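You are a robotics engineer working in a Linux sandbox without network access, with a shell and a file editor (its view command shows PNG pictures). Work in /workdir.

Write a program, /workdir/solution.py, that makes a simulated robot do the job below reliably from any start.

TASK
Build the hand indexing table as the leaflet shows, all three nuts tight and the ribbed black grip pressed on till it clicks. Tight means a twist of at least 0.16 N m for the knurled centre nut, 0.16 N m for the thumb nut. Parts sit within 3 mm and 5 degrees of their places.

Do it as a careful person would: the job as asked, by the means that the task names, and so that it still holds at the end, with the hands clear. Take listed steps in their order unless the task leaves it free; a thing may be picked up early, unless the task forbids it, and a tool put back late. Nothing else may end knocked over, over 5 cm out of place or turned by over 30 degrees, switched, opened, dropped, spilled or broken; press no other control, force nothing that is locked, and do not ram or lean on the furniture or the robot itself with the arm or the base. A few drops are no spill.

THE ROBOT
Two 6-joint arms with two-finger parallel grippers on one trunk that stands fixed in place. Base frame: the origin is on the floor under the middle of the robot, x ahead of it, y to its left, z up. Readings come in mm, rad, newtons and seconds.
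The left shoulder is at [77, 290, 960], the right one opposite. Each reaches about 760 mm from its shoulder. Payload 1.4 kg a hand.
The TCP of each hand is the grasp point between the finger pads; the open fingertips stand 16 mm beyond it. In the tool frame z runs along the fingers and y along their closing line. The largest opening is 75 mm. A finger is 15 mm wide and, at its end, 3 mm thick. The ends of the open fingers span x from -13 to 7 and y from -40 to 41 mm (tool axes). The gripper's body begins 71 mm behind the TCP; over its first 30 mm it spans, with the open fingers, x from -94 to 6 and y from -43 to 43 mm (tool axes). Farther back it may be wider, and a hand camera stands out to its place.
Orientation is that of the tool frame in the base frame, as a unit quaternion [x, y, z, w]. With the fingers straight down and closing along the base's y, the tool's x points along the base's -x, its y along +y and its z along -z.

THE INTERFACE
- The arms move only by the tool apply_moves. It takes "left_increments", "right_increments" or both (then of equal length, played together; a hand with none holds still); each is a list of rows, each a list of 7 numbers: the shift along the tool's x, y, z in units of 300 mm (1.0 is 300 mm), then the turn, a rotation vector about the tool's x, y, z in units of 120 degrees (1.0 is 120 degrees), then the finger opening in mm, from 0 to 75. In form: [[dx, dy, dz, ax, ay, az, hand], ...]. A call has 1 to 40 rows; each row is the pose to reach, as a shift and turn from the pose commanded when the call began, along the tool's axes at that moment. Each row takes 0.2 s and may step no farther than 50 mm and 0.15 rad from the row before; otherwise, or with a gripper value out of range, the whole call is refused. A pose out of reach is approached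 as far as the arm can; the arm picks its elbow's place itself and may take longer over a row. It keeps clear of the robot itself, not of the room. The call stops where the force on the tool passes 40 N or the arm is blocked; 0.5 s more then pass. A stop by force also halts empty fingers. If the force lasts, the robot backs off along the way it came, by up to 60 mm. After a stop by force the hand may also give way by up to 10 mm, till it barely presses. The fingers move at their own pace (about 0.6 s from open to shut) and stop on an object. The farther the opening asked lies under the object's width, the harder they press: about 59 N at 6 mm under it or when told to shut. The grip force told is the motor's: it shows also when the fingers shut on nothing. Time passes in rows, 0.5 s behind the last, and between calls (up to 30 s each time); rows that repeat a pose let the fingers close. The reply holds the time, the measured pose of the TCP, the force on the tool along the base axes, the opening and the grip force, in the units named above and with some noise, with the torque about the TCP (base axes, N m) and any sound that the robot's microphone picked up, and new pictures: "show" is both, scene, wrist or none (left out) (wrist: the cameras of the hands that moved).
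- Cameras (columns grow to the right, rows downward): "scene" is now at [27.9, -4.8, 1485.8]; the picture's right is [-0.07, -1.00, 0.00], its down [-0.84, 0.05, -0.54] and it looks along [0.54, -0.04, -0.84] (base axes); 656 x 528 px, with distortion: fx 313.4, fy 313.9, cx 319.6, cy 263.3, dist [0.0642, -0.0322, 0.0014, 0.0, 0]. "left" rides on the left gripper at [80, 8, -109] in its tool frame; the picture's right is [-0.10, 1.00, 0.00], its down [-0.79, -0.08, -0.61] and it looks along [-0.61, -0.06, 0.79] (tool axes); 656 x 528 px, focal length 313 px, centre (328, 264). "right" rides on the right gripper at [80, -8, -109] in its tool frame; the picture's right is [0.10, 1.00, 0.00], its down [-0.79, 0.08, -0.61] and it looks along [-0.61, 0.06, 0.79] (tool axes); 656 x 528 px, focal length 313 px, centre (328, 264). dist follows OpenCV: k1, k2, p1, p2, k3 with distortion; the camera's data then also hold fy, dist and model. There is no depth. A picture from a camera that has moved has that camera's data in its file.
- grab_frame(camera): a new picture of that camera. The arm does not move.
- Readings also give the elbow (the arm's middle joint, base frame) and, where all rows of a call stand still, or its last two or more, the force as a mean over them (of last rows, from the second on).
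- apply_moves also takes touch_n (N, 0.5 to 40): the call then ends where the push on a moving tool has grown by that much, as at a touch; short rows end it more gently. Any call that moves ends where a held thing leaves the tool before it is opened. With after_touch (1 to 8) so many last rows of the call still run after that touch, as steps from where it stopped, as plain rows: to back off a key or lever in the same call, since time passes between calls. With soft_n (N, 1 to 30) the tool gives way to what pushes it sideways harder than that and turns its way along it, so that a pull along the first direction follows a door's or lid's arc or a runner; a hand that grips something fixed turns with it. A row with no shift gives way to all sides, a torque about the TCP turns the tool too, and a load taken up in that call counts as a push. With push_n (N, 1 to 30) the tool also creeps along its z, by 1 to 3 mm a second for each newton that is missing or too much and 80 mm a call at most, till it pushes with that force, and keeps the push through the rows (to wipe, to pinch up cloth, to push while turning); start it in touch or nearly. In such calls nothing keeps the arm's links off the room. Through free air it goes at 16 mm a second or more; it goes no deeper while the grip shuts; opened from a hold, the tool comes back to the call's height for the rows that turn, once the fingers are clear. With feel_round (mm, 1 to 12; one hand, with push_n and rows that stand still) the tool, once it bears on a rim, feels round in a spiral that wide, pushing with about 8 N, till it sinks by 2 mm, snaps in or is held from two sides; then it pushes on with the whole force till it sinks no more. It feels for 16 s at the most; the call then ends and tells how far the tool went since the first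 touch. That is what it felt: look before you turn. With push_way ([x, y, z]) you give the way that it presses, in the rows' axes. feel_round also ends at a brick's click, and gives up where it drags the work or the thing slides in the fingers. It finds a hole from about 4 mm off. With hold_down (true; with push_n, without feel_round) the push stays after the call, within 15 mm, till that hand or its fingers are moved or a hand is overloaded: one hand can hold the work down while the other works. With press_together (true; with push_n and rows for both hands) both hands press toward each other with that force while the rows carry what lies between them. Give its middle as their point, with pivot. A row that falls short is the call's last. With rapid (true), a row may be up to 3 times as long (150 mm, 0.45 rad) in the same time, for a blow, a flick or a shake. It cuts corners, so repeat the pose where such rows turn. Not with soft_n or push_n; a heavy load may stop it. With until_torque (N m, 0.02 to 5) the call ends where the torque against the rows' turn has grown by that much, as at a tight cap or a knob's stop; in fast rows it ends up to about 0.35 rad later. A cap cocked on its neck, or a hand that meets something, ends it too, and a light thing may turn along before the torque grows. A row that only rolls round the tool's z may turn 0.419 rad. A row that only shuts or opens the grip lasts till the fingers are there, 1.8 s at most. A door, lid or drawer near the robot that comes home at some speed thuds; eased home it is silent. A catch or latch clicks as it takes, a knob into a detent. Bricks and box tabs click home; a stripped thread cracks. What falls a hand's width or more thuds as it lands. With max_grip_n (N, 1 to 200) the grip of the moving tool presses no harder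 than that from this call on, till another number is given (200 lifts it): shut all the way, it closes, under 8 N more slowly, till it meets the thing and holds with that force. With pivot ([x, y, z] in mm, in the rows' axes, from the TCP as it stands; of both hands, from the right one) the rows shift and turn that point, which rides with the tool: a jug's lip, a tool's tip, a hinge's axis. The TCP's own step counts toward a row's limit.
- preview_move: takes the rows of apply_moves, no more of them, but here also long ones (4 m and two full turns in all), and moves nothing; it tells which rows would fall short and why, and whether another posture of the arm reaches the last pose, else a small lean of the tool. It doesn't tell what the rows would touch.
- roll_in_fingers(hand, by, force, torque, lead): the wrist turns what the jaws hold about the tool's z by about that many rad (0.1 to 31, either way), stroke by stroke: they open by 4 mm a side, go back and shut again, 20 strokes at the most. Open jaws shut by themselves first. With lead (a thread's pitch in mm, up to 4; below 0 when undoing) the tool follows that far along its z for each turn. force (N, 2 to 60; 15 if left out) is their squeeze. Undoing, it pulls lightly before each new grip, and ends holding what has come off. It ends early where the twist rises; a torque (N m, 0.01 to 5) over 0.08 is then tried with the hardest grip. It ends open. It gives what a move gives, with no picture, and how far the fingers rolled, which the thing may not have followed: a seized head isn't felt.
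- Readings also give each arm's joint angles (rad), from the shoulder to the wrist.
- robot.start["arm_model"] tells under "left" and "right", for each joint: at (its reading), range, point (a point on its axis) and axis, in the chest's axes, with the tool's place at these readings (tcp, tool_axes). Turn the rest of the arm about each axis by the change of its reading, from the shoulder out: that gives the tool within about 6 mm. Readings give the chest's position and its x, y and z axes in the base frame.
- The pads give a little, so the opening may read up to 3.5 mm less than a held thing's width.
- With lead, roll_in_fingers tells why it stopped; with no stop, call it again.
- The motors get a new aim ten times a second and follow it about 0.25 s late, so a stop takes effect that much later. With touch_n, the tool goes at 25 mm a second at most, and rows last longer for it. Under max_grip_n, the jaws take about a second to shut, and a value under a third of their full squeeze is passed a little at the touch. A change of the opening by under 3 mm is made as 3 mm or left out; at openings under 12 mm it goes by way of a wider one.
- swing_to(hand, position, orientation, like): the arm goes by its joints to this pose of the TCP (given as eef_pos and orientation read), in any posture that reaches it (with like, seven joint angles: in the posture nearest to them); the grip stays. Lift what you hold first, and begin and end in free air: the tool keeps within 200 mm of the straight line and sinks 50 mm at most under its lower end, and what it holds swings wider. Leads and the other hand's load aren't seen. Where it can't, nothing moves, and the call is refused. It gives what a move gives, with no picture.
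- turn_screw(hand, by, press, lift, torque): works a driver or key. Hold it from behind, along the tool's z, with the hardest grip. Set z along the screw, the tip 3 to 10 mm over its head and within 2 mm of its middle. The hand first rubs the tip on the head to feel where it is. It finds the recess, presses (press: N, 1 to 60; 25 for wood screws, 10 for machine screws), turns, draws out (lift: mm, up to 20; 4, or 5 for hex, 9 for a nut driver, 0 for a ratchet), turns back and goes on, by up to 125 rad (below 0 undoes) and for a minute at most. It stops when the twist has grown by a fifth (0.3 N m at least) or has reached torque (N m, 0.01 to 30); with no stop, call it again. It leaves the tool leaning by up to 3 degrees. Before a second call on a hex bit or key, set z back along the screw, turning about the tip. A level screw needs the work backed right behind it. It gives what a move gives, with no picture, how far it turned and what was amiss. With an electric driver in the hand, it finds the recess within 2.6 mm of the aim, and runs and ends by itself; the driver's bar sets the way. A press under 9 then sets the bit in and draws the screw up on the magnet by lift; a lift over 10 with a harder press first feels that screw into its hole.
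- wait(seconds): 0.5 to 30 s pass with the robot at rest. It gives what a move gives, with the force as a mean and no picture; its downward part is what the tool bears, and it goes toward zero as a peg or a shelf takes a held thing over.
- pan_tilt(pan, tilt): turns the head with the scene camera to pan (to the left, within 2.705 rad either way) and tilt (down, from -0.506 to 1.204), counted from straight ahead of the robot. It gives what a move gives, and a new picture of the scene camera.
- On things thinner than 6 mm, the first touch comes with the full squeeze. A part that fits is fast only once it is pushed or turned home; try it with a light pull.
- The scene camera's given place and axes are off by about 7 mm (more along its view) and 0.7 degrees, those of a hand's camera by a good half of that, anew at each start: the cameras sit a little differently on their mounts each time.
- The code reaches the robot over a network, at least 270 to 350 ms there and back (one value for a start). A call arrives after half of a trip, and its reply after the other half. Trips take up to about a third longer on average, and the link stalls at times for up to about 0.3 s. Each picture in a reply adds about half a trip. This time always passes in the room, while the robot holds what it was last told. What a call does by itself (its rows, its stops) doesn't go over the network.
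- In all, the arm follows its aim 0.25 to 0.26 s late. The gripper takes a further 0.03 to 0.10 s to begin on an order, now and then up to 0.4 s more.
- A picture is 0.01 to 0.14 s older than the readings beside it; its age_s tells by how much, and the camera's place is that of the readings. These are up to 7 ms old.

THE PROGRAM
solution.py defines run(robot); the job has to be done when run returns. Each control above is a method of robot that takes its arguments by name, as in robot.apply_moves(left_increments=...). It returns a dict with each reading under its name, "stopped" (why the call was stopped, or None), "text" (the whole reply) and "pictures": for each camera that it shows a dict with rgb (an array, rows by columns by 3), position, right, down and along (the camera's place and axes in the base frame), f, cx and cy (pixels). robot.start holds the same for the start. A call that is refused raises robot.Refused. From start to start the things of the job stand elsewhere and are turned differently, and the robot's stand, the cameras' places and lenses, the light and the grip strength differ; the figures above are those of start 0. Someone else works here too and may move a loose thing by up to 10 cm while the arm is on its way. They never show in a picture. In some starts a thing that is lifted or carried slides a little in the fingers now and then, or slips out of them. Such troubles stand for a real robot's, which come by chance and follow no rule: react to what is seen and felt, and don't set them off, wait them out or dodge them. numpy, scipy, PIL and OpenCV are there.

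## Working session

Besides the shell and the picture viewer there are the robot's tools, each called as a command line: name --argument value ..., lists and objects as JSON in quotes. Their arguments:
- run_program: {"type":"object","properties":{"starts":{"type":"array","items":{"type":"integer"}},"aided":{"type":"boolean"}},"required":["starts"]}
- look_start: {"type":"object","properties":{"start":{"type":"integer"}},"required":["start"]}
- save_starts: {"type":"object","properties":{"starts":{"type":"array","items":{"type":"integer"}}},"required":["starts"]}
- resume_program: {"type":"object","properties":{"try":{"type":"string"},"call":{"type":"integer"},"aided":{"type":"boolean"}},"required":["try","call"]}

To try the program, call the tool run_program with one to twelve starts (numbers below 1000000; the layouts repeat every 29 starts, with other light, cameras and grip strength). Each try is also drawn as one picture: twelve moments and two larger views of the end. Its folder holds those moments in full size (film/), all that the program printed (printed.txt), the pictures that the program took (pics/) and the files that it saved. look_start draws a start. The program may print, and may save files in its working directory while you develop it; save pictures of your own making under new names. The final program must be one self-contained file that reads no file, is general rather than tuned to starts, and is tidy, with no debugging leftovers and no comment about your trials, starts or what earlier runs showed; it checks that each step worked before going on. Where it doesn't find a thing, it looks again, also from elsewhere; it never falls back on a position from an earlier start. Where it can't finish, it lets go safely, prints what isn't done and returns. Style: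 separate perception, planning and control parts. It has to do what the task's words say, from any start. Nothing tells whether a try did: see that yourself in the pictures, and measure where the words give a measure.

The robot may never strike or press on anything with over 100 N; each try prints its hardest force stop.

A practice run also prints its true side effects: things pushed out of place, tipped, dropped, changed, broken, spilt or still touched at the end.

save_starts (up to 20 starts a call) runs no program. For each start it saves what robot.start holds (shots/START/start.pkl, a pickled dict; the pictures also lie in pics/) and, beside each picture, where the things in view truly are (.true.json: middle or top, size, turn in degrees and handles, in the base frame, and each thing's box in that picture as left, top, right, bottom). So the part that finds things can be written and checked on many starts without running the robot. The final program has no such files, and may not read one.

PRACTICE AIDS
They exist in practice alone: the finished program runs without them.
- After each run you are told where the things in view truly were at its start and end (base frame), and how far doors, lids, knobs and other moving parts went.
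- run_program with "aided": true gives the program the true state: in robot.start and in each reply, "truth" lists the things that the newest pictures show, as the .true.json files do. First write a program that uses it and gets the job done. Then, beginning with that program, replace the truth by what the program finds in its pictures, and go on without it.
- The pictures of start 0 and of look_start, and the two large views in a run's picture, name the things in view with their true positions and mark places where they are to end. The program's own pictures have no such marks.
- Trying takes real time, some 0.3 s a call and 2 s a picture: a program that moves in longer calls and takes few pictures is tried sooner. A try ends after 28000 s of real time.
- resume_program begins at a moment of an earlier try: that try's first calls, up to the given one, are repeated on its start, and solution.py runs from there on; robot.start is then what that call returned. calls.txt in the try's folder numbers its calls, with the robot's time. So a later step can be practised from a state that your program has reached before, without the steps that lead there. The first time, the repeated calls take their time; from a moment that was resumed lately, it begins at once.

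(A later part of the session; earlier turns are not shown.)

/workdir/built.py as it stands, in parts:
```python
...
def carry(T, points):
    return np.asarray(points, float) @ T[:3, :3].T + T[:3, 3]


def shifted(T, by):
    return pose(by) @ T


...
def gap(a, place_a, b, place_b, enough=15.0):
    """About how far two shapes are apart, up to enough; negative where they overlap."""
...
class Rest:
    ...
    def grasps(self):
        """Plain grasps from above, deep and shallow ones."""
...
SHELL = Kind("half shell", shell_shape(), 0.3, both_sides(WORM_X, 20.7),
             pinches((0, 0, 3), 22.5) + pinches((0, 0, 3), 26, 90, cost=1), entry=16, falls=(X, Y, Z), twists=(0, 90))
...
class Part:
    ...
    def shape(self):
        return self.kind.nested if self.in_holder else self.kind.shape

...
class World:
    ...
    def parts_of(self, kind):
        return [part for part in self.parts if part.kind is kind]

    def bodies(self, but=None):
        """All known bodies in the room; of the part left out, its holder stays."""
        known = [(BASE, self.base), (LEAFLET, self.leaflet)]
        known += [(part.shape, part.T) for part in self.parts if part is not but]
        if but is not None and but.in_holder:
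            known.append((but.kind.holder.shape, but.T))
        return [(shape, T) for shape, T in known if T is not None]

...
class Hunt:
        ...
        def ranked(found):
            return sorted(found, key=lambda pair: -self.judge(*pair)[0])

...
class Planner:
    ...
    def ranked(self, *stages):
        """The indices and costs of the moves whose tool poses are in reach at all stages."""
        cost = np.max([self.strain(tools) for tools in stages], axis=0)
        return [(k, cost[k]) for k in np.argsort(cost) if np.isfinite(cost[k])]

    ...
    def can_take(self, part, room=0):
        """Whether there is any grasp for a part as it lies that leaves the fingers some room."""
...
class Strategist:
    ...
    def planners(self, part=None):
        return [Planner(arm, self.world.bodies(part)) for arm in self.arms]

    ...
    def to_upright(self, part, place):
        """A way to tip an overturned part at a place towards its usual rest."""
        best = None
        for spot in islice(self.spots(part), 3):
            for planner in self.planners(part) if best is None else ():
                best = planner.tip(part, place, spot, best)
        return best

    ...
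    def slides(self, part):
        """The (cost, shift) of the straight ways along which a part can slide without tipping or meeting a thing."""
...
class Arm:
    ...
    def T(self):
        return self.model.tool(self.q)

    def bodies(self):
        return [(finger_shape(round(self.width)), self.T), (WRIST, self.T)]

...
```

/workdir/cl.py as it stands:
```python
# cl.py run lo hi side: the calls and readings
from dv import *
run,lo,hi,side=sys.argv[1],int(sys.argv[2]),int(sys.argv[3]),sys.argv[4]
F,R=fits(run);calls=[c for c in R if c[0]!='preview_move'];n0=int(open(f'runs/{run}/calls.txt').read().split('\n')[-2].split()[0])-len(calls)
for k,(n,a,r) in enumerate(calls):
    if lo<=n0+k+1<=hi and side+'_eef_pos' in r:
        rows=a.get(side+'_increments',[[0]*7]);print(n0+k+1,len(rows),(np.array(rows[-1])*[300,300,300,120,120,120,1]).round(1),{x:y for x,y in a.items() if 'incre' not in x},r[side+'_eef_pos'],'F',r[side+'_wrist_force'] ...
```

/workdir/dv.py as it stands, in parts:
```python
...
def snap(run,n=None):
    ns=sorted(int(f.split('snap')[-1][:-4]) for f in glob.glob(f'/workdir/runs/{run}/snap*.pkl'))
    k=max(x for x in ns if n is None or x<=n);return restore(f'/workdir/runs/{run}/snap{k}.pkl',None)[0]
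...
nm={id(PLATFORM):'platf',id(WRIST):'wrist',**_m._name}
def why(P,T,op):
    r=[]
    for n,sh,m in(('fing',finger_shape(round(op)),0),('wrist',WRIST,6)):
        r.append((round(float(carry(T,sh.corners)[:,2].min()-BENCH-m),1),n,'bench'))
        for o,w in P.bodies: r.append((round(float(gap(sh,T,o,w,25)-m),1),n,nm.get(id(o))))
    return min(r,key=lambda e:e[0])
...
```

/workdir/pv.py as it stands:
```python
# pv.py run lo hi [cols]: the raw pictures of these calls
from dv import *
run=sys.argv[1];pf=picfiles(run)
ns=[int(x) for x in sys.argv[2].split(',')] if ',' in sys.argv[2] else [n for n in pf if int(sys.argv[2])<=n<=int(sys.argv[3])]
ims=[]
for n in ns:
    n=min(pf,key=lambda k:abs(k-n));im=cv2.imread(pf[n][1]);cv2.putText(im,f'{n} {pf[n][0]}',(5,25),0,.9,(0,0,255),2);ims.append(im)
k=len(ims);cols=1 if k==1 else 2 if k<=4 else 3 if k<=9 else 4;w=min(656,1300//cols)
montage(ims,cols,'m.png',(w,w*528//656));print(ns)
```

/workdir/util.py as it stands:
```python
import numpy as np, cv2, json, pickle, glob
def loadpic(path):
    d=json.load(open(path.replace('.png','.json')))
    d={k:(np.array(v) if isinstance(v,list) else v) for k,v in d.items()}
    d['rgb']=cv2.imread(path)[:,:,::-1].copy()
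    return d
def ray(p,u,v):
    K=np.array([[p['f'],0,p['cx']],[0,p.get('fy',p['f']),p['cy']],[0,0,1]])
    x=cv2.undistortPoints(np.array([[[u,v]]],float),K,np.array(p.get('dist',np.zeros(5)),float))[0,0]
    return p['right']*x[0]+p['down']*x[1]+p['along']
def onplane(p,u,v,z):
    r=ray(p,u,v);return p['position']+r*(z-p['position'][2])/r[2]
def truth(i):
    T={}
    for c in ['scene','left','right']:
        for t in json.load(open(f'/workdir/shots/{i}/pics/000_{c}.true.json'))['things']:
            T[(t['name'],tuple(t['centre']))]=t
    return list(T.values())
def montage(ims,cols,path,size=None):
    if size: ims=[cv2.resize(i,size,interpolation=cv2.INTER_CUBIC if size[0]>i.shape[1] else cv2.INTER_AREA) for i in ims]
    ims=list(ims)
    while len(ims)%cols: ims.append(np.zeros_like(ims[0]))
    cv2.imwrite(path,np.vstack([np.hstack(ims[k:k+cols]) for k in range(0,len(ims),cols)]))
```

```bash
cd /workdir && export OMP_NUM_THREADS=1 OPENBLAS_NUM_THREADS=1; grep -v "see_base\|settle\|travel\|see_load\|feed" runs/041_start151/log.txt | sed -n 18,75p | cut -c1-200; python3 cl.py 041_start144 163 186 right | cut -c1-200; python3 cl.py 041_start148 157 179 left | cut -c1-200; cat dv.py
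```

```text
[38] see_part left thrust bearing ok sup [0.7 0.7] n 343 d [ 0.53 -0.44 -0.78 -0.22 -0.07 -0.71] cam moved [ 0.03 -0.05  0.09] 0.4s
[38] see_part left thumb nut ok sup [0.73 0.73] n 140 d [-2.04  0.68  0.56 -0.12 -0.08 -1.98] cam moved [ 0.03 -0.05 -0.  ] 0.1s
[38] see_part left saddle clamp ok sup [0.68 0.68 0.28] n 232 d [ 0.56  1.8  -0.51  0.14 -0.22  2.97] cam moved [-0.06  0.01 -0.03] 0.4s
[38] snapshot making ready
[40] see_part left saddle clamp ok sup [0.74 0.74] n 189 d [-0.54  0.25 -0.79 -0.08  0.08  2.71] cam moved [0.03 0.03 0.13] 0.4s
[40] see_part left saddle clamp ok sup [0.68 0.67 0.31] n 232 d [ 1.66  3.5  -0.19  0.12  0.17 -2.61] cam moved [ 0.06 -0.05  0.11] 0.4s
[40] snapshot making ready
[42] see_part left face plate ok sup [0.66 0.55 0.53 0.53 0.52 0.53 0.56 0.56 0.66 0.55 0.55 0.52 0.52 0.53 0.53 0.56 0.57 0.66] n 725 d [ 0.15  3.42 -0.49 -0.    0.07 -2.23] cam moved [-0.01 -0.03  0
[42] snapshot making ready
[44] see_part left saddle clamp ok sup [0.76 0.76] n 234 d [-0.95 -0.31 -1.08 -0.41 -0.19 -3.01] cam moved [-0.26  0.38  0.14] 0.4s
[44] see_part left centre nut ok sup [0.71 0.71] n 162 d [-1.45  0.65  0.14  0.02 -0.01  1.68] cam moved [-0.04  0.02 -0.04] 0.2s
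[44] snapshot making ready
[46] see_part left worm wheel ok sup [0.45 0.47] n 484 d [-2.22 -1.86  0.31  0.17 -0.08 -3.69] cam moved [ 0.13  0.07 -0.12] 0.5s
[46] snapshot making ready
[49] see_part right half shell ok sup [0.48 0.18 0.48 0.15] n 279 d [-0.14  0.71 -2.12 -0.25  0.07 -0.65] cam moved [-0.02 -0.08  0.42] 0.5s
[49] == half shell right DRAG lean 35 t 150.8
[51] see_part right half shell ok sup [0.42 0.17 0.42 0.17] n 239 d [-0.59 -0.25 -2.23 -0.21  0.27  0.31] cam moved [-0.04 -0.07  0.33] 0.6s
[53]    touch [ 1.6  1.4 -1.4] by [-74. -17.   0.]
[59] see_part right half shell NO sup [0.02 0.04 0.23 0.18 0.11 0.2 ] n 273 d [ 2.59  0.22  2.22 -0.05  0.07 -1.88] cam moved [0. 0. 0.] 0.8s
[59] snapshot making ready
[64] see_part right worm shaft+ ok sup [0.57 0.34] n 500 d [-0.03  0.33 -0.52  0.11  0.15  0.23] cam moved [-0.04  0.04  0.1 ] 0.4s
[66] see_part right worm shaft+ ok sup [0.47 0.47] n 700 d [-0.28 -0.06 -0.2  -0.07 -0.02 -0.14] cam moved [-0.02 -0.04  0.06] 0.4s
[66]    spot 0.93 [639. -46. 754.]
[66]    hunt [639. -46. 754.] 57 [([261.41, 0.5], [0.46, 0.45, 0.55]), ([144.39, 0.37], [0.31, 0.32, 0.42]), ([84.2, 0.27], [0.26, 0.23, 0.28])]
[66]    FOUND half shell 0.50 [638. -46. 751.] down [0. 1. 0.]  tilt 2
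[66] snapshot making ready
[69] see_part left half shell ok sup [0.56 0.24 0.56 0.21 0.18 0.21] n 265 d [-2.13 -1.6  -1.43  0.2   0.05 -1.01] cam moved [-0.06  0.06  0.07] 0.9s
[69] see_part left half shell ok sup [0.59 0.25 0.6  0.22 0.6  0.2 ] n 274 d [-2.02  0.47  0.8  -0.25  7.78 -0.01] cam moved [ 0.02  0.05 -0.03] 0.7s
[69] == half shell left DRAG lean 38 t 238.0
[71] see_part left half shell ok sup [0.53 0.22 0.54 0.2  0.2  0.16] n 263 d [-1.1  -4.34 -1.08  0.23  0.12 10.37] cam moved [-0.04  0.05  0.06] 0.7s
[73]    touch [ 2.4 -0.2  0. ] by [ 8. 92.  0.]
[79] see_part left half shell ok sup [0.57 0.19 0.57 0.22 0.09 0.21] n 272 d [-1.26 -3.21 -1.24 -0.14  0.09 -2.87] cam moved [-0.01  0.03  0.19] 0.6s
[79]    dragged [17.2 90.1  0. ] turned 9
[79] snapshot making ready
[81] see_part left thrust bearing ok sup [0.73 0.74] n 360 d [-4.26  3.06 -0.53 -0.25 -0.27 -1.74] cam moved [ 0.05 -0.05  0.17] 0.4s
[81] see_part left saddle clamp ok sup [0.65 0.65] n 232 d [ 0.43 -0.63 -0.49 -0.51  0.13  2.82] cam moved [0.04 0.07 0.14] 0.3s
[81] see_part left thumb nut ok sup [0.73 0.73 0.73] n 140 d [ 0.74  0.88  0.02  0.01 -0.12 25.16] cam moved [0.02 0.   0.03] 0.2s
[81] see_part left hand grip+ ok sup [0.71 0.71] n 503 d [ 1.42 -1.7  -1.46 -0.26 -0.03 -0.27] cam moved [-0.06  0.08  0.13] 0.2s
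[81] == thrust bearing left final lean 25 t 275.6
[83] see_part left thrust bearing ok sup [0.68 0.68] n 361 d [-1.57 -1.77 -0.33 -0.39 -0.25 -2.96] cam moved [ 0.   -0.04  0.12] 0.4s
[85]    gripped 47.0 53.9 room 6.0
[103] see_seated left thrust bearing ok sup [0.73 0.72 0.72 0.37 0.34 0.2  0.18 0.74] n 266 d [ 0.44 -0.06 -0.8  -0.59 -1.   -0.84] cam moved [0. 0. 0.] 1.2s
[103]    seat thrust bearing -0.5332403195787971
[103] snapshot thrust bearing
[105] see_part left worm wheel ok sup [0.53 0.52] n 473 d [-0.3  -2.13  0.66  0.18 -0.2  -5.62] cam moved [ 0.12  0.09 -0.11] 0.4s
[105] == worm wheel left final lean 20 t 329.6
[107] see_part left worm wheel ok sup [0.5 0.5] n 462 d [-4.29 -4.17  0.36  0.01 -0.37  0.27] cam moved [0.21 0.09 0.01] 0.4s
[109]    gripped 35.5 54.0 room 6.0
[125] see_seated left worm wheel ok sup [0.44 0.44 0.44 0.43 0.13 0.12 0.11 0.44] n 427 d [ 0.23  0.19 -0.43 -0.18 -0.29  0.52] cam moved [0. 0. 0.] 1.4s
[125]    seat worm wheel -0.16896983641456817
[125] snapshot worm wheel
[127] see_part left half shell ok sup [0.62 0.21 0.61 0.24 0.16 0.27] n 236 d [ 1.11  0.02 -1.41  0.12  0.02  0.21] cam moved [-0.05  0.01  0.08] 0.7s
[127] == half shell left STAGE lean 30 t 380.1
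[129] see_part left half shell ok sup [0.57 0.24 0.57 0.22 0.14 0.17] n 230 d [ 0.09  0.63 -0.56  0.21 -0.02  0.23] cam moved [-0.04  0.02  0.02] 0.5s
[131]    gripped 25.4 42.0 room 6.0
[140] see_part left half shell ok sup [0.62 0.24 0.62 0.23 0.22 0.16] n 236 d [-0.27 -1.08 -1.14 -0.21  0.04 -0.09] cam moved [-0.05  0.04  0.21] 0.7s
[140] snapshot half shell
[142] see_part left half shell ok sup [0.63 0.24 0.63 0.25 0.22 0.18] n 240 d [ 1.01  1.4  -1.08 -0.11 -0.13 -0.31] cam moved [ 0.02 -0.04  0.25] 0.7s
164 17 [ 4.3  1.6 40.1 -0.3  0.3  0.5 30. ] {} [555.3, -281.1, 799.7] F [-1.2, 0.3, 0.2] [0.03, -0.03, -0.01] w 30.0 0.1 
166 5 [-1.4  1.  31.5 -0.1 -0.2  0.2 30. ] {} [559.7, -274.8, 770.9] F [-0.8, -0.2, 0.7] [0.03, 0.04, -0.03] w 30.0 0.0 
167 1 [ 0.9 -2.2 -5.2  0.4 -0.1 -0.3 30. ] {} [561.1, -276.5, 772.0] F [1.0, -0.5, -0.1] [0.02, 0.0, 0.0] w 30.0 0.0 
168 4 [-0.8  0.1  2.4 -0.1  0.2  0.1  0. ] {'max_grip_n': 70} [561.0, -275.3, 771.4] F [-1.2, 0.6, 0.0] [-0.02, -0.03, -0.02] w 11.1 57.2 
169 4 [-0.8  0.8  0.8 -0.2  0.1 -0.1 30. ] {} [562.9, -275.2, 772.9] F [-1.6, -0.7, 0.3] [-0.02, 0.01, 0.01] w 30.0 0.0 
170 2 [ 0.8 -2.7 -3.6  0.4 -0.2 -0.2 30. ] {} [564.3, -276.5, 773.2] F [0.9, -0.6, 0.3] [0.0, -0.02, 0.0] w 30.0 0.1 
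171 4 [-2.1 -0.7  2.1  0.  -0.1  0.1  0. ] {'max_grip_n': 70} [563.1, -275.3, 773.2] F [-0.8, -0.2, -0.2] [-0.01, -0.01, 0.0] w 11.3 57.4 
172 4 [-0.3  1.7 -0.  -0.4  0.2  0.  30. ] {} [564.4, -274.8, 774.0] F [-1.2, -0.3, 0.5] [0.03, -0.03, 0.0] w 30.3 0.0 
173 2 [ 0.9 -2.  -2.9  0.3 -0.3 -0.2 30. ] {} [562.9, -276.4, 772.3] F [0.8, 0.5, 0.3] [0.05, 0.03, -0.02] w 30.3 0.0 
174 4 [ 0.3  1.5  3.6 -0.3  0.3  0.2  0. ] {'max_grip_n': 70} [562.6, -275.4, 771.7] F [-0.9, 0.0, 0.2] [0.0, 0.02, 0.0] w 11.3 56.9 
175 4 [-0.5  0.9  0.7 -0.  -0.  -0.1 30. ] {} [562.7, -274.9, 772.1] F [-0.9, -0.2, -0.2] [0.01, -0.03, -0.01] w 30.3 0.2 
176 3 [ 1.7 -1.  -2.7  0.2 -0.2 -0.3 30. ] {} [562.1, -275.9, 770.2] F [1.1, -0.1, -0.4] [0.01, 0.0, 0.01] w 30.3 0.1 
177 4 [-0.7  1.2  4.  -0.1  0.3  0.3  0. ] {'max_grip_n': 70} [561.5, -275.7, 768.9] F [-0.5, -0.5, -0.5] [-0.03, 0.01, -0.01] w 11.1 56.8 
178 4 [ 0.5  0.6  1.2 -0.  -0.  -0.2 30. ] {} [563.1, -275.2, 770.0] F [0.9, -0.1, 0.1] [-0.02, 0.01, 0.02] w 30.0 0.1 
179 2 [ 0.7 -2.2 -3.2  0.3 -0.3 -0.2 30. ] {} [562.2, -276.1, 767.9] F [0.6, 0.6, 0.1] [-0.01, 0.0, -0.01] w 30.0 0.1 
180 4 [-0.5  1.5  4.2 -0.2  0.2  0.2  0. ] {'max_grip_n': 70} [561.6, -275.2, 767.7] F [-0.8, 0.4, -0.4] [0.02, -0.01, 0.0] w 11.1 56.7 
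181 4 [-0.3  1.   0.2 -0.1  0.2  0.  30. ] {} [562.2, -274.8, 768.0] F [-0.9, -0.7, 0.9] [0.0, 0.01, -0.02] w 30.0 0.1 
182 2 [ 1.5 -1.5 -2.5  0.2 -0.2 -0.2 30. ] {} [560.2, -276.4, 765.4] F [1.6, -0.3, 0.0] [0.02, 0.01, 0.03] w 30.0 0.1 
183 4 [ 0.7  2.   4.4 -0.4  0.3  0.2  0. ] {'max_grip_n': 70} [560.3, -275.6, 764.9] F [-0.7, -0.1, 0.0] [-0.02, -0.03, -0.02] w 11.1 57.5 
184 4 [-0.6  0.4  0.6  0.1  0.  -0.1 30. ] {} [560.9, -275.3, 765.6] F [-0.7, -0.4, -0.7] [-0.03, -0.01, 0.04] w 30.0 0.0 
185 3 [ 1.5 -1.5 -2.9  0.1 -0.2 -0.3 30. ] {} [562.0, -276.2, 766.9] F [1.1, 0.9, 0.4] [0.0, -0.03, 0.05] w 30.0 0.1 
186 4 [-2.4 -0.3  1.1 -0.1  0.1  0.2 30. ] {} [562.2, -275.4, 767.0] F [-0.9, -0.3, 1.1] [-0.02, -0.02, 0.01] w 30.0 0.1 
158 17 [-5.5  6.2 37.6 -0.4 -0.3  0.  30. ] {} [563.4, -33.0, 781.4] F [1.2, 0.0, 0.4] [-0.01, 0.02, -0.02] w 30.3 0.1 
160 5 [-1.2  1.1 26.3  0.1  0.5 -0.5 30. ] {} [574.9, -42.8, 763.2] F [-2.9, 2.1, 0.4] [0.04, 0.04, -0.03] w 30.3 0.0 
161 4 [-1.4  1.3 -3.   0.1 -0.4  0.1  0. ] {'max_grip_n': 70} [575.9, -42.6, 764.3] F [0.0, 0.1, -0.3] [0.07, 0.0, -0.01] w 10.9 50.1 
162 4 [ 0.1  1.4 -0.6 -0.3 -0.1 -0.1 30. ] {} [575.9, -41.9, 763.5] F [-0.2, -0.2, -0.6] [0.03, -0.01, 0.02] w 29.9 0.1 
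163 3 [-1.  -2.3  2.8  0.3  0.3 -0.  30. ] {} [574.4, -42.1, 761.7] F [1.3, -0.7, -1.3] [0.02, 0.0, -0.05] w 29.9 0.1 
164 4 [ 1.8 -0.2 -1.3 -0.2 -0.3  0.1  0. ] {'max_grip_n': 70} [575.7, -41.6, 762.2] F [1.2, -1.0, -0.6] [0.01, -0.01, -0.04] w 10.9 50.0 
165 4 [ 0.6  1.3 -0.  -0.4 -0.2  0.  30. ] {} [574.8, -40.2, 760.8] F [0.5, -0.9, 0.1] [0.03, 0.01, 0.0] w 29.9 0.0 
166 3 [-0.4 -3.5  2.7  0.4  0.4 -0.2 30. ] {} [573.4, -40.8, 759.6] F [-0.1, 0.1, -0.7] [-0.01, 0.0, -0.03] w 29.9 0.0 
167 4 [ 1.3  0.1 -1.7  0.  -0.2  0.3  0. ] {'max_grip_n': 70} [575.4, -41.2, 761.5] F [1.1, -0.6, 0.4] [0.09, -0.02, 0.0] w 10.9 50.0 
168 4 [-0.4  2.7 -0.7 -0.7 -0.1  0.1 30. ] {} [574.6, -39.8, 759.9] F [0.7, -0.2, -0.2] [0.01, 0.01, 0.0] w 29.9 0.1 
169 3 [-0.3 -3.5  2.9  0.5  0.4 -0.2 30. ] {} [573.9, -40.9, 760.6] F [-0.7, -0.5, -0.3] [-0.01, 0.02, 0.0] w 29.9 0.1 
170 4 [ 0.5  1.7 -2.9  0.  -0.3 -0.3  0. ] {'max_grip_n': 70} [575.1, -41.2, 761.9] F [-0.1, 0.0, 0.0] [0.07, 0.03, -0.01] w 10.9 50.7 
171 4 [-0.3  1.7 -0.5 -0.3  0.  -0.  30. ] {} [575.0, -41.4, 763.1] F [0.3, 0.1, 0.7] [0.05, 0.0, -0.01] w 29.9 0.1 
172 3 [-2.3 -1.4  1.3  0.4  0.3 -0.1 30. ] {} [575.7, -42.2, 764.1] F [-1.1, 0.5, 0.7] [-0.01, 0.0, -0.01] w 29.9 0.0 
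173 4 [ 1.   3.  -2.6 -0.2 -0.3  0.1  0. ] {'max_grip_n': 70} [576.1, -41.7, 764.1] F [-0.1, -0.5, 1.0] [0.03, -0.02, -0.05] w 10.9 49.9 
174 4 [ 0.6  0.3  0.  -0.   0.  -0.  30. ] {} [576.1, -41.3, 764.1] F [0.7, 0.1, 0.0] [0.0, -0.02, 0.04] w 29.9 0.1 
175 3 [-1.5 -1.9  2.2  0.2  0.3 -0.1 30. ] {} [575.5, -41.5, 763.7] F [-2.6, 2.8, 1.5] [-0.01, -0.04, -0.02] w 29.9 0.0 
176 4 [ 1.6  1.2 -2.1  0.1 -0.2 -0.3  0. ] {'max_grip_n': 70} [576.2, -41.3, 764.6] F [-0.1, -0.6, 0.3] [0.07, -0.02, 0.03] w 10.9 49.6 
177 4 [ 0.1  1.  -0.5 -0.2 -0.1  0.  30. ] {} [575.8, -41.2, 764.8] F [-0.5, -0.7, -0.3] [0.0, -0.02, 0.02] w 29.9 0.0 
178 3 [-1.9 -2.2  1.9  0.3  0.3 -0.2 30. ] {} [575.4, -42.1, 765.3] F [-0.6, 0.4, 1.1] [-0.01, -0.02, -0.01] w 29.9 0.0 
179 4 [ 0.8  1.9 -2.6  0.  -0.1  0.2 30. ] {} [575.9, -41.5, 766.4] F [-0.7, 0.8, 0.2] [0.0, -0.01, 0.01] w 29.9 0.1 
# offline: the program with its dev tools, and snapshots of tries
import glob,sys,pickle,json,time,types,os
os.makedirs('/tmp/dv',exist_ok=True);_cwd=os.getcwd();os.chdir('/tmp/dv')
_src=''.join(open(f).read() for f in sorted(glob.glob('/workdir/src/*.py')))+open('/workdir/dbg.py').read()
open('/workdir/built.py','w').write(_src)
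_m=types.ModuleType('solution');sys.modules['solution']=_m;_m.RESUME=None
exec(compile(_src,'/workdir/built.py','exec'),_m.__dict__);os.chdir(_cwd)
_m_=_m;globals().update({k:v for k,v in _m.__dict__.items() if not k.startswith('__')})
sys.path.insert(0,'/workdir');import util
from util import montage
def snap(run,n=None):
    ns=sorted(int(f.split('snap')[-1][:-4]) for f in glob.glob(f'/workdir/runs/{run}/snap*.pkl'))
    k=max(x for x in ns if n is None or x<=n);return restore(f'/workdir/runs/{run}/snap{k}.pkl',None)[0]
def fits(run): return pickle.load(open(f'/workdir/runs/{run}/dbg.pkl','rb'))
nm={id(PLATFORM):'platf',id(WRIST):'wrist',**_m._name}
def why(P,T,op):
    r=[]
    for n,sh,m in(('fing',finger_shape(round(op)),0),('wrist',WRIST,6)):
        r.append((round(float(carry(T,sh.corners)[:,2].min()-BENCH-m),1),n,'bench'))
        for o,w in P.bodies: r.append((round(float(gap(sh,T,o,w,25)-m),1),n,nm.get(id(o))))
    return min(r,key=lambda e:e[0])
_pc={}
def picfiles(run):
    if run not in _pc:
        d=f'/workdir/runs/{run}';F,R=fits(run);js={}
        for j in sorted(glob.glob(d+'/pics/*.json')):
            if 'true' not in j: js[tuple(np.round(json.load(open(j))['position'],1))]=j[:-5]+'.png'
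        calls=[(n,r) for n,k,r in R if n!='preview_move'];n0=int(open(d+'/calls.txt').read().split('\n')[-2].split()[0])-len(calls)
        _pc[run]={n0+k+1:(c,js[tuple(np.round(p['position'],1))],r) for k,(n,r) in enumerate(calls) for c,p in r['pictures'].items()}
    return _pc[run]
def eye_at(J,run,n):
    side,f,_=picfiles(run)[n];arm=J.hands.arms[side=='right']
    F,R=fits(run);arm.width=[x for x in F if x['n']==n][0]['width']
    v=View(util.loadpic(f));arm.q=arm.chain.inverse(v.T@inv(arm.model.nominal_mount));e=Eye(arm,v,J.world);e.see_base();return e
```

```bash
cd /workdir && export OMP_NUM_THREADS=1 OPENBLAS_NUM_THREADS=1; grep -n -A22 "^def worm_shape" src/b_models.py; grep -n -A14 "^def cradle_solids" src/b_models.py;  grep -h -A7 "== worm shaft" runs/041*/log.txt | grep "== worm\|gripped\|regrip\|see_part" | cut -c1-150 | uniq | head -60; python3 pv.py 041_start144 163,165,190,192
```

```text
85:def worm_shape():
86-    """The thread's outline is too jagged to serve as an edge."""
87-    spans = ((5.95, (-61, 55.8)), (4.9, (-74.6, -61)), (8.9, (-31.4, -26.9)), (8.9, (26.9, 31.4)))
88-    thread = rod(10.7, (-17.8, 17.8), "steel", axis=1)
89-    return Shape([rod(r, span, "steel", axis=1) for r, span in spans], plain=[thread])
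90-
91-
92-def cradle_solids():
93-    posts = [box((s * 6.5, s * 15.9), (t * 39.9, t * 47.9), (-16.3, 2.4), "light") for s in (1, -1) for t in (1, -1)]
94-    return [box((-20, 20), (-56, 56), (-16.7, -16.3), "light")] + posts
95-
96-
97-def grip_shape():
98-    return Shape([lathe([(20, 11), (20, -8.6), (18.4, -10.2)], "dark", axis=1)],
99-                 [hole(4.4, 11 * Y, Y), hole(12.5, -10.2 * Y, -Y)], [rod(12.3, (-10.25, -9), "steel", axis=1)])
100-
101-
102-def stand_solids():
103-    rails = [box((s * 13.6, s * 18.7), (-17.8, 17.8), (-20.6, -16.1), "light") for s in (1, -1)]
104-    return [box((-26, 26), (-20, 20), (-21, -20.6), "light")] + rails
105-
106-
107-def gear_shape():
92:def cradle_solids():
93-    posts = [box((s * 6.5, s * 15.9), (t * 39.9, t * 47.9), (-16.3, 2.4), "light") for s in (1, -1) for t in (1, -1)]
94-    return [box((-20, 20), (-56, 56), (-16.7, -16.3), "light")] + posts
95-
96-
97-def grip_shape():
98-    return Shape([lathe([(20, 11), (20, -8.6), (18.4, -10.2)], "dark", axis=1)],
99-                 [hole(4.4, 11 * Y, Y), hole(12.5, -10.2 * Y, -Y)], [rod(12.3, (-10.25, -9), "steel", axis=1)])
100-
101-
102-def stand_solids():
103-    rails = [box((s * 13.6, s * 18.7), (-17.8, 17.8), (-20.6, -16.1), "light") for s in (1, -1)]
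104-    return [box((-26, 26), (-20, 20), (-21, -20.6), "light")] + rails
105-
106-
[240] == worm shaft left final lean 52 t 673.7
[242] see_part left worm shaft+ ok sup [0.62 0.23] n 447 d [ 1.82  2.03 -0.34 -0.37 -0.22  0.12] cam moved [ 0.03 -0.15  0.26] 0.5s
[244]    gripped 9.2 49.8 room 6.0
[163] == worm shaft right final lean 10 t 441.6
[165] see_part right worm shaft+ ok sup [0.44 0.44] n 706 d [ 0.27  0.03 -0.04  0.01  0.23  0.03] cam moved [-0.03  0.02  0.05] 0.7s
[168]    regrip 11.1
[171]    regrip 11.3
[174]    regrip 11.3
[177]    regrip 11.1
[276] == worm shaft right final lean 21 t 830.7
[278] see_part right worm shaft ok sup [0.34] n 256 d [ 0.3  -2.25  0.9   0.08 -0.32  0.16] cam moved [0. 0. 0.] 0.1s
[282]    gripped 9.0 57.1 room 6.0
[157] == worm shaft left final lean 36 t 409.7
[159] see_part left worm shaft+ ok sup [0.62 0.36] n 454 d [0.76 1.03 1.56 0.43 0.34 0.56] cam moved [-0.13  0.08 -0.93] 0.6s
[161]    regrip 10.9
[164]    regrip 10.9
[167]    regrip 10.9
[170]    regrip 10.9
[173]    regrip 10.9
[191] == worm shaft left final lean 35 t 518.5
[193] see_part left worm shaft ok sup [0.57] n 167 d [ 1.42  1.82  0.7  -0.16  0.66  0.35] cam moved [0. 0. 0.] 0.1s
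[197]    gripped 8.8 50.0 room 5.9
[234] == worm shaft right final lean 42 t 619.1
[236] see_part right worm shaft+ ok sup [0.5 0.5] n 621 d [ 0.75 -0.31 -0.33  0.04  0.05  0.16] cam moved [-0.04 -0.07  0.18] 0.6s
[238]    gripped 8.7 52.9 room 5.8
[263] == worm shaft left final lean 39 t 675.2
[265] see_part left worm shaft+ ok sup [0.61 0.11] n 427 d [ 1.58  1.54  0.43 -0.37 -0.21  0.2 ] cam moved [ 0.   -0.07 -0.11] 0.5s
[268]    gripped 9.0 57.4 room 5.8
[247] == worm shaft left final lean 38 t 721.4
[249] see_part left worm shaft+ ok sup [0.6  0.11] n 445 d [ 0.7   0.55 -0.88 -0.19 -0.25  0.11] cam moved [ 0.01 -0.1   0.42] 0.4s
[251]    gripped 8.7 58.1 room 6.0
[235] == worm shaft right final lean 30 t 686.5
[237] see_part right worm shaft+ ok sup [0.56 0.33] n 442 d [ 0.39  0.09 -1.55 -0.03 -0.19  0.09] cam moved [-0.02 -0.11  0.72] 0.5s
[239]    gripped 9.1 50.2 room 6.0
[195] == worm shaft right final lean 36 t 517.6
[197] see_part right worm shaft+ ok sup [0.59 0.59] n 478 d [ 0.92  0.11 -0.71  0.12 -0.09 -0.15] cam moved [-0.1   0.02  0.27] 0.5s
[199]    gripped 9.0 59.1 room 6.0
[142] == worm shaft right final lean 53 t 348.3
[144] see_part right worm shaft+ ok sup [0.6  0.32] n 451 d [ 0.04  1.69 -0.71 -0.01 -0.13  0.1 ] cam moved [-0.11 -0.05  0.43] 0.5s
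[146]    gripped 9.0 57.8 room 6.0
[152] == worm shaft left final lean 52 t 399.7
[154] see_part left worm shaft+ ok sup [0.58 0.21] n 448 d [ 1.63  1.73 -0.69 -0.3  -0.11  0.31] cam moved [-0.01 -0.13  0.41] 0.4s
[157]    gripped 9.2 51.0 room 6.0
[155] == worm shaft left final lean 48 t 385.4
[157] see_part left worm shaft+ ok sup [0.61 0.3 ] n 417 d [ 1.95  1.32  0.06 -0.21 -0.23  0.3 ] cam moved [-0.02 -0.07  0.04] 0.4s
[161]    gripped 9.1 52.2 room 5.1
[163, 165, 190, 192]
```

View /workdir/m.png

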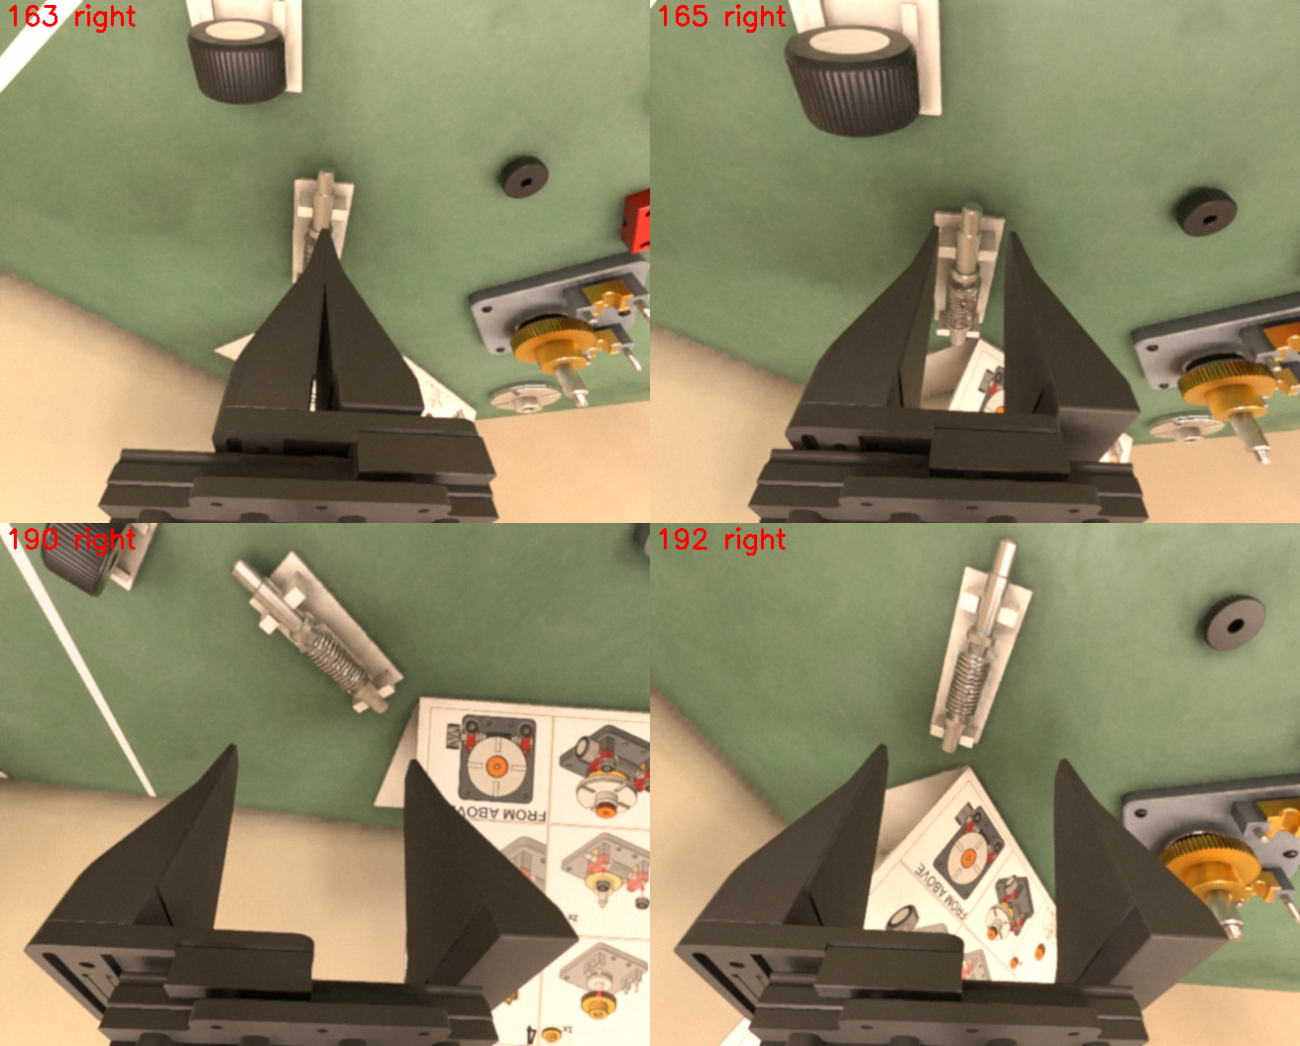

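```bash
cd /workdir && export OMP_NUM_THREADS=1 OPENBLAS_NUM_THREADS=1; grep -n -A10 "^def shell_shape" src/b_models.py; cat > t40.py <<'E'
from dv import *
J=snap('041_start151');S=J.hands.strategist;W=J.world
p=[p for p in W.parts_of(SHELL) if not p.fitted][0]
print(p.T.round(2),p.rest.down,len(p.rest.tippings),p.perched,p.mishaps,p.dragged)
print('size',np.ptp(carry(p.rest.T,p.shape.corners),axis=0))
for P in S.planners(p):
    print(P.arm.side,'can take',P.can_take(p))
    for g in p.rest.grasps[::3]:
        tools=p.T@p.rest.same@g.T
        print('  ',round(g.cost,1),g.width,[(round(c,1),why(P,tools[k],g.width+10)) for k,c in P.ranked(tools,shifted(tools,25*Z))])
print('slides',S.slides(p))
print('upright',S.to_upright(p,p.T))
print([(nm.get(id(s)),round(gap(p.shape,p.T,s,T,80),1)) for s,T in W.bodies(p)])
E
python3 t40.py; python3 pv.py 041_start151 49,51,59,66; python3 cl.py 041_start151 52 58 right | cut -c1-200
```

```text
67:def shell_shape():
68-    solids, marks = [], []
69-    for s in (1, -1):
70-        solids += [box((s * 6, s * 10.2), (-7.5, 7.5), (3.2, 16), "brass")]
71-        solids += [box((s * 6, s * 13.05), (t * 7.5, t * 11.25), (0, 16), "brass") for t in (1, -1)]
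72-        marks += [arch(6, (0, s * 11.25, 16), s, -1), line((-6, s * 11.25, 0), (6, s * 11.25, 0), s * Y)]
73-    return Shape(solids, marks, [box((-6, 6), (-11.25, 11.25), (3.2, 10), "brass")])
74-
75-
76-def clamp_shape():
77-    legs = [box((s * 6, s * 23.95), (-6.9, 6.9), (0, 6), "red") for s in (1, -1)]
[[ -0.09  -0.    -1.   645.81]
 [  1.    -0.    -0.09 -46.27]
 [  0.    -1.     0.   751.25]
 [  0.     0.     0.     1.  ]] [0. 1. 0.] 2 False Counter() 76.0
size [26.1 16.  22.5]
left can take False
   2.1 16.000000000000007 []
   1.5 16.000000000000007 []
   1.7 16.000000000000007 []
   2.5 16.000000000000007 []
   4.1 16.000000000000007 []
   2.1 26.1 []
   1.5 26.1 []
   1.7 26.1 []
   2.5 26.1 []
   4.1 26.1 []
   3.1 16.000000000000007 []
   2.5 16.000000000000007 []
   2.7 16.000000000000007 []
   3.5 16.000000000000007 []
   5.1 16.000000000000007 []
   3.1 26.1 []
   2.5 26.1 []
   2.7 26.1 []
   3.5 26.1 []
   5.1 26.1 []
right can take False
   2.1 16.000000000000007 []
   1.5 16.000000000000007 []
   1.7 16.000000000000007 []
   2.5 16.000000000000007 []
   4.1 16.000000000000007 []
   2.1 26.1 []
   1.5 26.1 []
   1.7 26.1 []
   2.5 26.1 []
   4.1 26.1 []
   3.1 16.000000000000007 []
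   2.5 16.000000000000007 []
   2.7 16.000000000000007 []
   3.5 16.000000000000007 []
   5.1 16.000000000000007 []
   3.1 26.1 []
   2.5 26.1 []
   2.7 26.1 []
   3.5 26.1 []
   5.1 26.1 []
slides []
upright None
[('base', np.float64(49.6)), ('leaflet', 80), ('thrust bearing', 80), ('worm wheel', 80), ('half shell', 80), ('worm shaft+', 80), ('saddle clamp', 80), ('saddle clamp', 80), ('thumb nut', 80), ('thumb nut', 80), ('hand grip+', 80), ('face plate', 80), ('centre nut', 80), ('sample gear', 80)]
[49, 51, 59, 66]
52 5 [-1.7  1.8 26.   0.1  0.3 -0.3  0. ] {} [674.6, -33.7, 777.9] F [-3.3, -1.6, 0.4] [0.03, -0.03, 0.02] w 0.0 41.7 
53 5 [-2.8 -8.2  9.9  0.2 -0.4  0.5  0. ] {} [675.8, -33.1, 772.2] F [2.7, 0.1, 1.2] [-0.03, 0.08, 0.04] w 0.0 41.3 
54 26 [  -5.7 -107.8  -39.4    8.1   -1.5   -1.1    0. ] {} [589.5, -54.6, 755.6] F [2.5, 1.0, 2.2] [0.01, -0.04, 0.03] w 0.0 41.4 
55 2 [ 4.8 33.1 -8.5 -5.8  1.3  0.7  0. ] {} [589.8, -54.8, 756.4] F [-2.0, -1.0, 0.6] [0.01, -0.05, -0.01] w 0.0 41.3 
56 5 [  1.3   7.8 -13.1  -0.1   0.    0.2   0. ] {} [589.3, -54.9, 767.5] F [0.4, 0.5, 0.1] [-0.03, 0.06, 0.02] w 0.0 41.6 
57 4 [-0.2 -1.8  2.9  0.2  0.   0.   0. ] {} [589.2, -54.9, 767.2] F [0.9, 0.1, -0.3] [0.01, -0.03, 0.04] w 0.0 41.7 
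58 10 [ -1.2  -3.8 -67.5   0.2   0.1  -0.1   0. ] {} [554.6, -69.1, 820.0] F [0.7, 0.1, -0.3] [-0.01, -0.02, 0.03] w 0.0 42.0 
```

View /workdir/m.png

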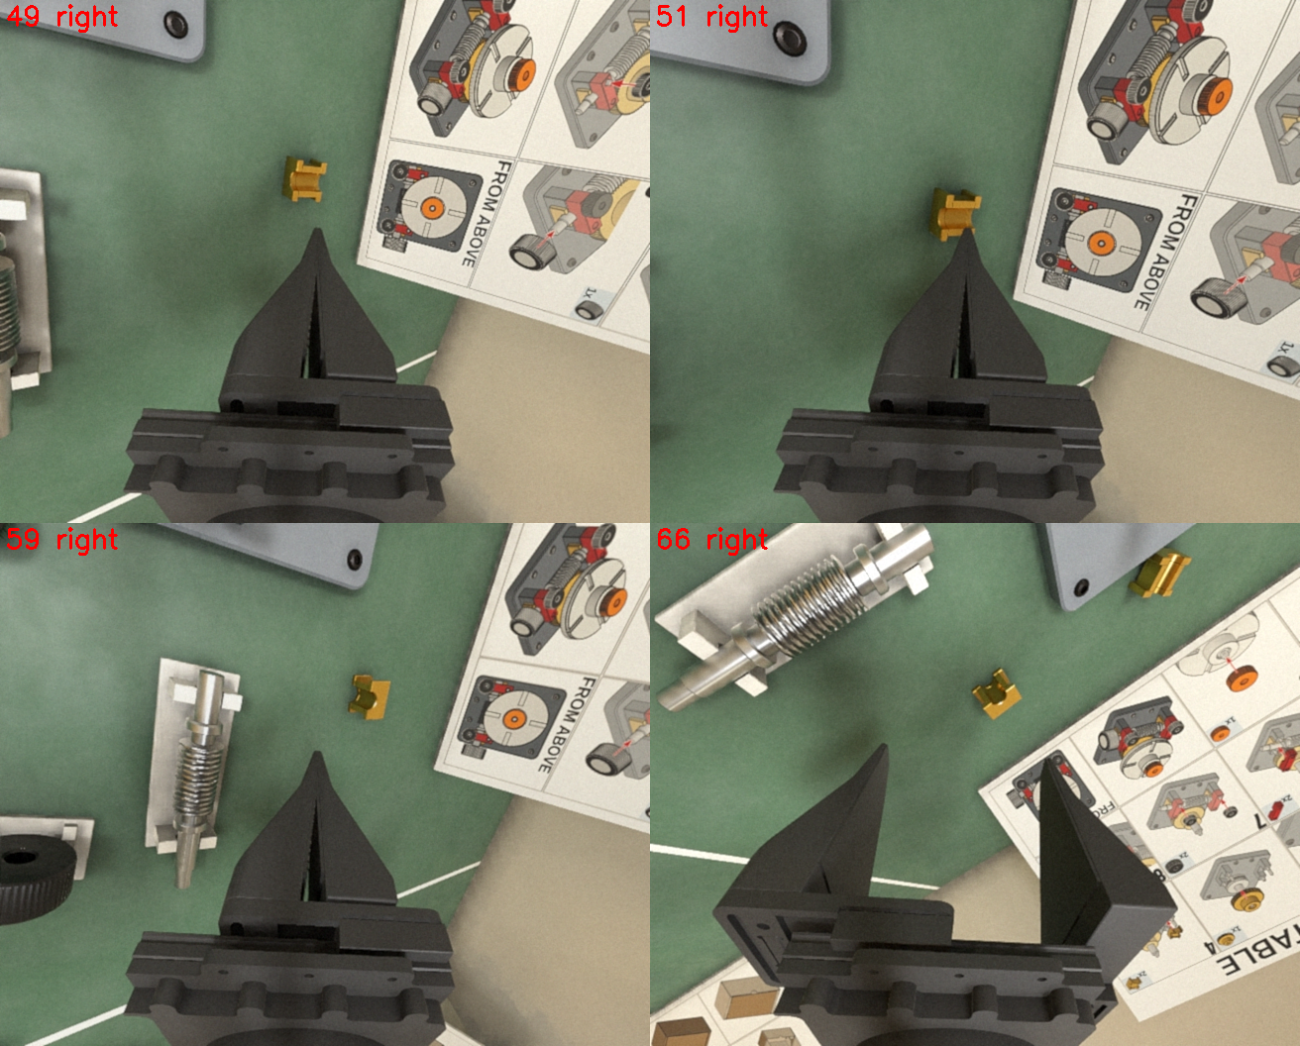

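```bash
cd /workdir && for r in runs/03[0-9]* runs/041*; do [ -f $r/log.txt ] && awk -v r=$r '/== .*DRAG/{if(n)print n,"| none"; n=substr(r,6)" "$3" "$4" "$5" lean "$(NF-2); next} n&&/touch/{n=n" "$0} n&&/dragged/{print n,"|",$0; n=""} n&&/TROUBLE|snapshot/{print n,"| LOST/",$0; n=""}' $r/log.txt; done | sed 's/\[[0-9]*\] *//g' | cut -c1-170 > drags.txt; wc -l drags.txt; grep shell drags.txt; grep -v shell drags.txt | grep -c dragged; grep -v shell drags.txt | grep -v dragged
```

```text
59 drags.txt
030_start64 half shell right lean 35 | LOST/ TROUBLE it doesn't lie as it did a moment ago
030_start64 half shell right lean 30 touch [ 1.9  0.6 -0.3] by [-70.  29.   0.] | dragged [-68.4  35.4   0. ] turned 6
030_start64 half shell left lean 38 touch [3.1 0.4 2.9] by [ 6. 92.  0.] | dragged [12.6 93.   0. ] turned 0
030_start66 half shell left lean 15 touch [ 1.3 -0.9 -0.2] by [-4. 36.  0.] | dragged [-2.8 29.3  0. ] turned 2
033_start35 half shell right lean 35 touch [ 2.   1.2 -0.1] by [-74. -17.   0.] | dragged [-52.8 -11.   11.2] turned 90
033_start35 half shell left lean 38 touch [ 4.3 -0.4  1. ] by [ 7. 92.  0.] | dragged [ 1.  98.7  0. ] turned 14
033_start37 half shell left lean 15 touch [ 4.9 -2.9  5.9] by [-2. 24.  0.] | dragged [-6.5 19.   0. ] turned 0
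033_start37 half shell left lean 15 touch [ 3.9 -0.6  4.5] by [-83.  40.   0.] | dragged [-86.6  35.2   0. ] turned 1
035_start109 half shell left lean 32 touch [0.3 0.9 1.1] by [-77. -76.   0.] | dragged [-76.6 -83.5   0. ] turned 17
036_start114 half shell right lean 5 touch [-0.2  1.3  1.4] by [-56. -27.   0.] | dragged [-51.4 -29.8   0. ] turned 10
036_start122 half shell right lean 35 | LOST/ TROUBLE it doesn't lie as it did a moment ago
036_start122 half shell left lean 40 touch [ 2.  -1.9 -1.8] by [-13. -34.   0.] | dragged [-17.6 -39.1   0. ] turned 1
036_start122 half shell left lean 40 touch [ 0.7 -1.4 -1.1] by [-10.  -8.   0.] | dragged [-12.4  -6.9   0. ] turned 2
036_start122 half shell right lean 35 touch [ 3.2  1.  -1.9] by [-60. -47.   0.] | dragged [-54.5 -44.4   0. ] turned 20
036_start122 half shell left lean 38 touch [ 1.7 -0.1  0.1] by [ 8. 92.  0.] | dragged [15.  91.2  0. ] turned 4
036_start123 half shell right lean 35 touch [ 2.4 -0.1 -4.1] by [-108.    4.    0.] | dragged [-98.6  -3.6   0. ] turned 21
037_start124 half shell left lean 15 touch [ 4.3 -2.1  4.5] by [ 4. 24.  0.] | dragged [ 1.8 15.4  0. ] turned 2
037_start124 half shell left lean 15 touch [ 2.5 -2.3  4.5] by [-97.  48.   0.] | dragged [-103.    46.8    0. ] turned 2
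041_start144 half shell right lean 32 touch [-1.5 -0.7 -0.1] by [60. 69.  0.] | dragged [61.7 69.5  0. ] turned 19
041_start151 half shell right lean 35 touch [ 1.6  1.4 -1.4] by [-74. -17.   0.] | LOST/ snapshot making ready
041_start151 half shell left lean 38 touch [ 2.4 -0.2  0. ] by [ 8. 92.  0.] | dragged [17.2 90.1  0. ] turned 9
041_start152 half shell right lean 30 touch [3.  0.2 0.7] by [-92.   6.   0.] | LOST/ snapshot half shell
041_start153 half shell left lean 15 touch [ 4.1 -1.4  4.4] by [-2. 24.  0.] | dragged [-5.3 17.3  0. ] turned 2
041_start153 half shell left lean 15 touch [ 3.6 -3.   4.7] by [-96.  49.   0.] | dragged [-102.3   48.1    0. ] turned 0
32
036_start118 thumb nut right lean 0 touch [-1.3 -0.7  0.1] by [32. 86.  0.] | LOST/ snapshot thumb nut
037_start130 worm's cradle right lean 5 | LOST/ TROUBLE it doesn't lie as it did a moment ago
041_start156 thumb nut left lean 5 touch [ 1.  -1.1  0.5] by [-50. -36.   0.] | LOST/ snapshot thumb nut
```

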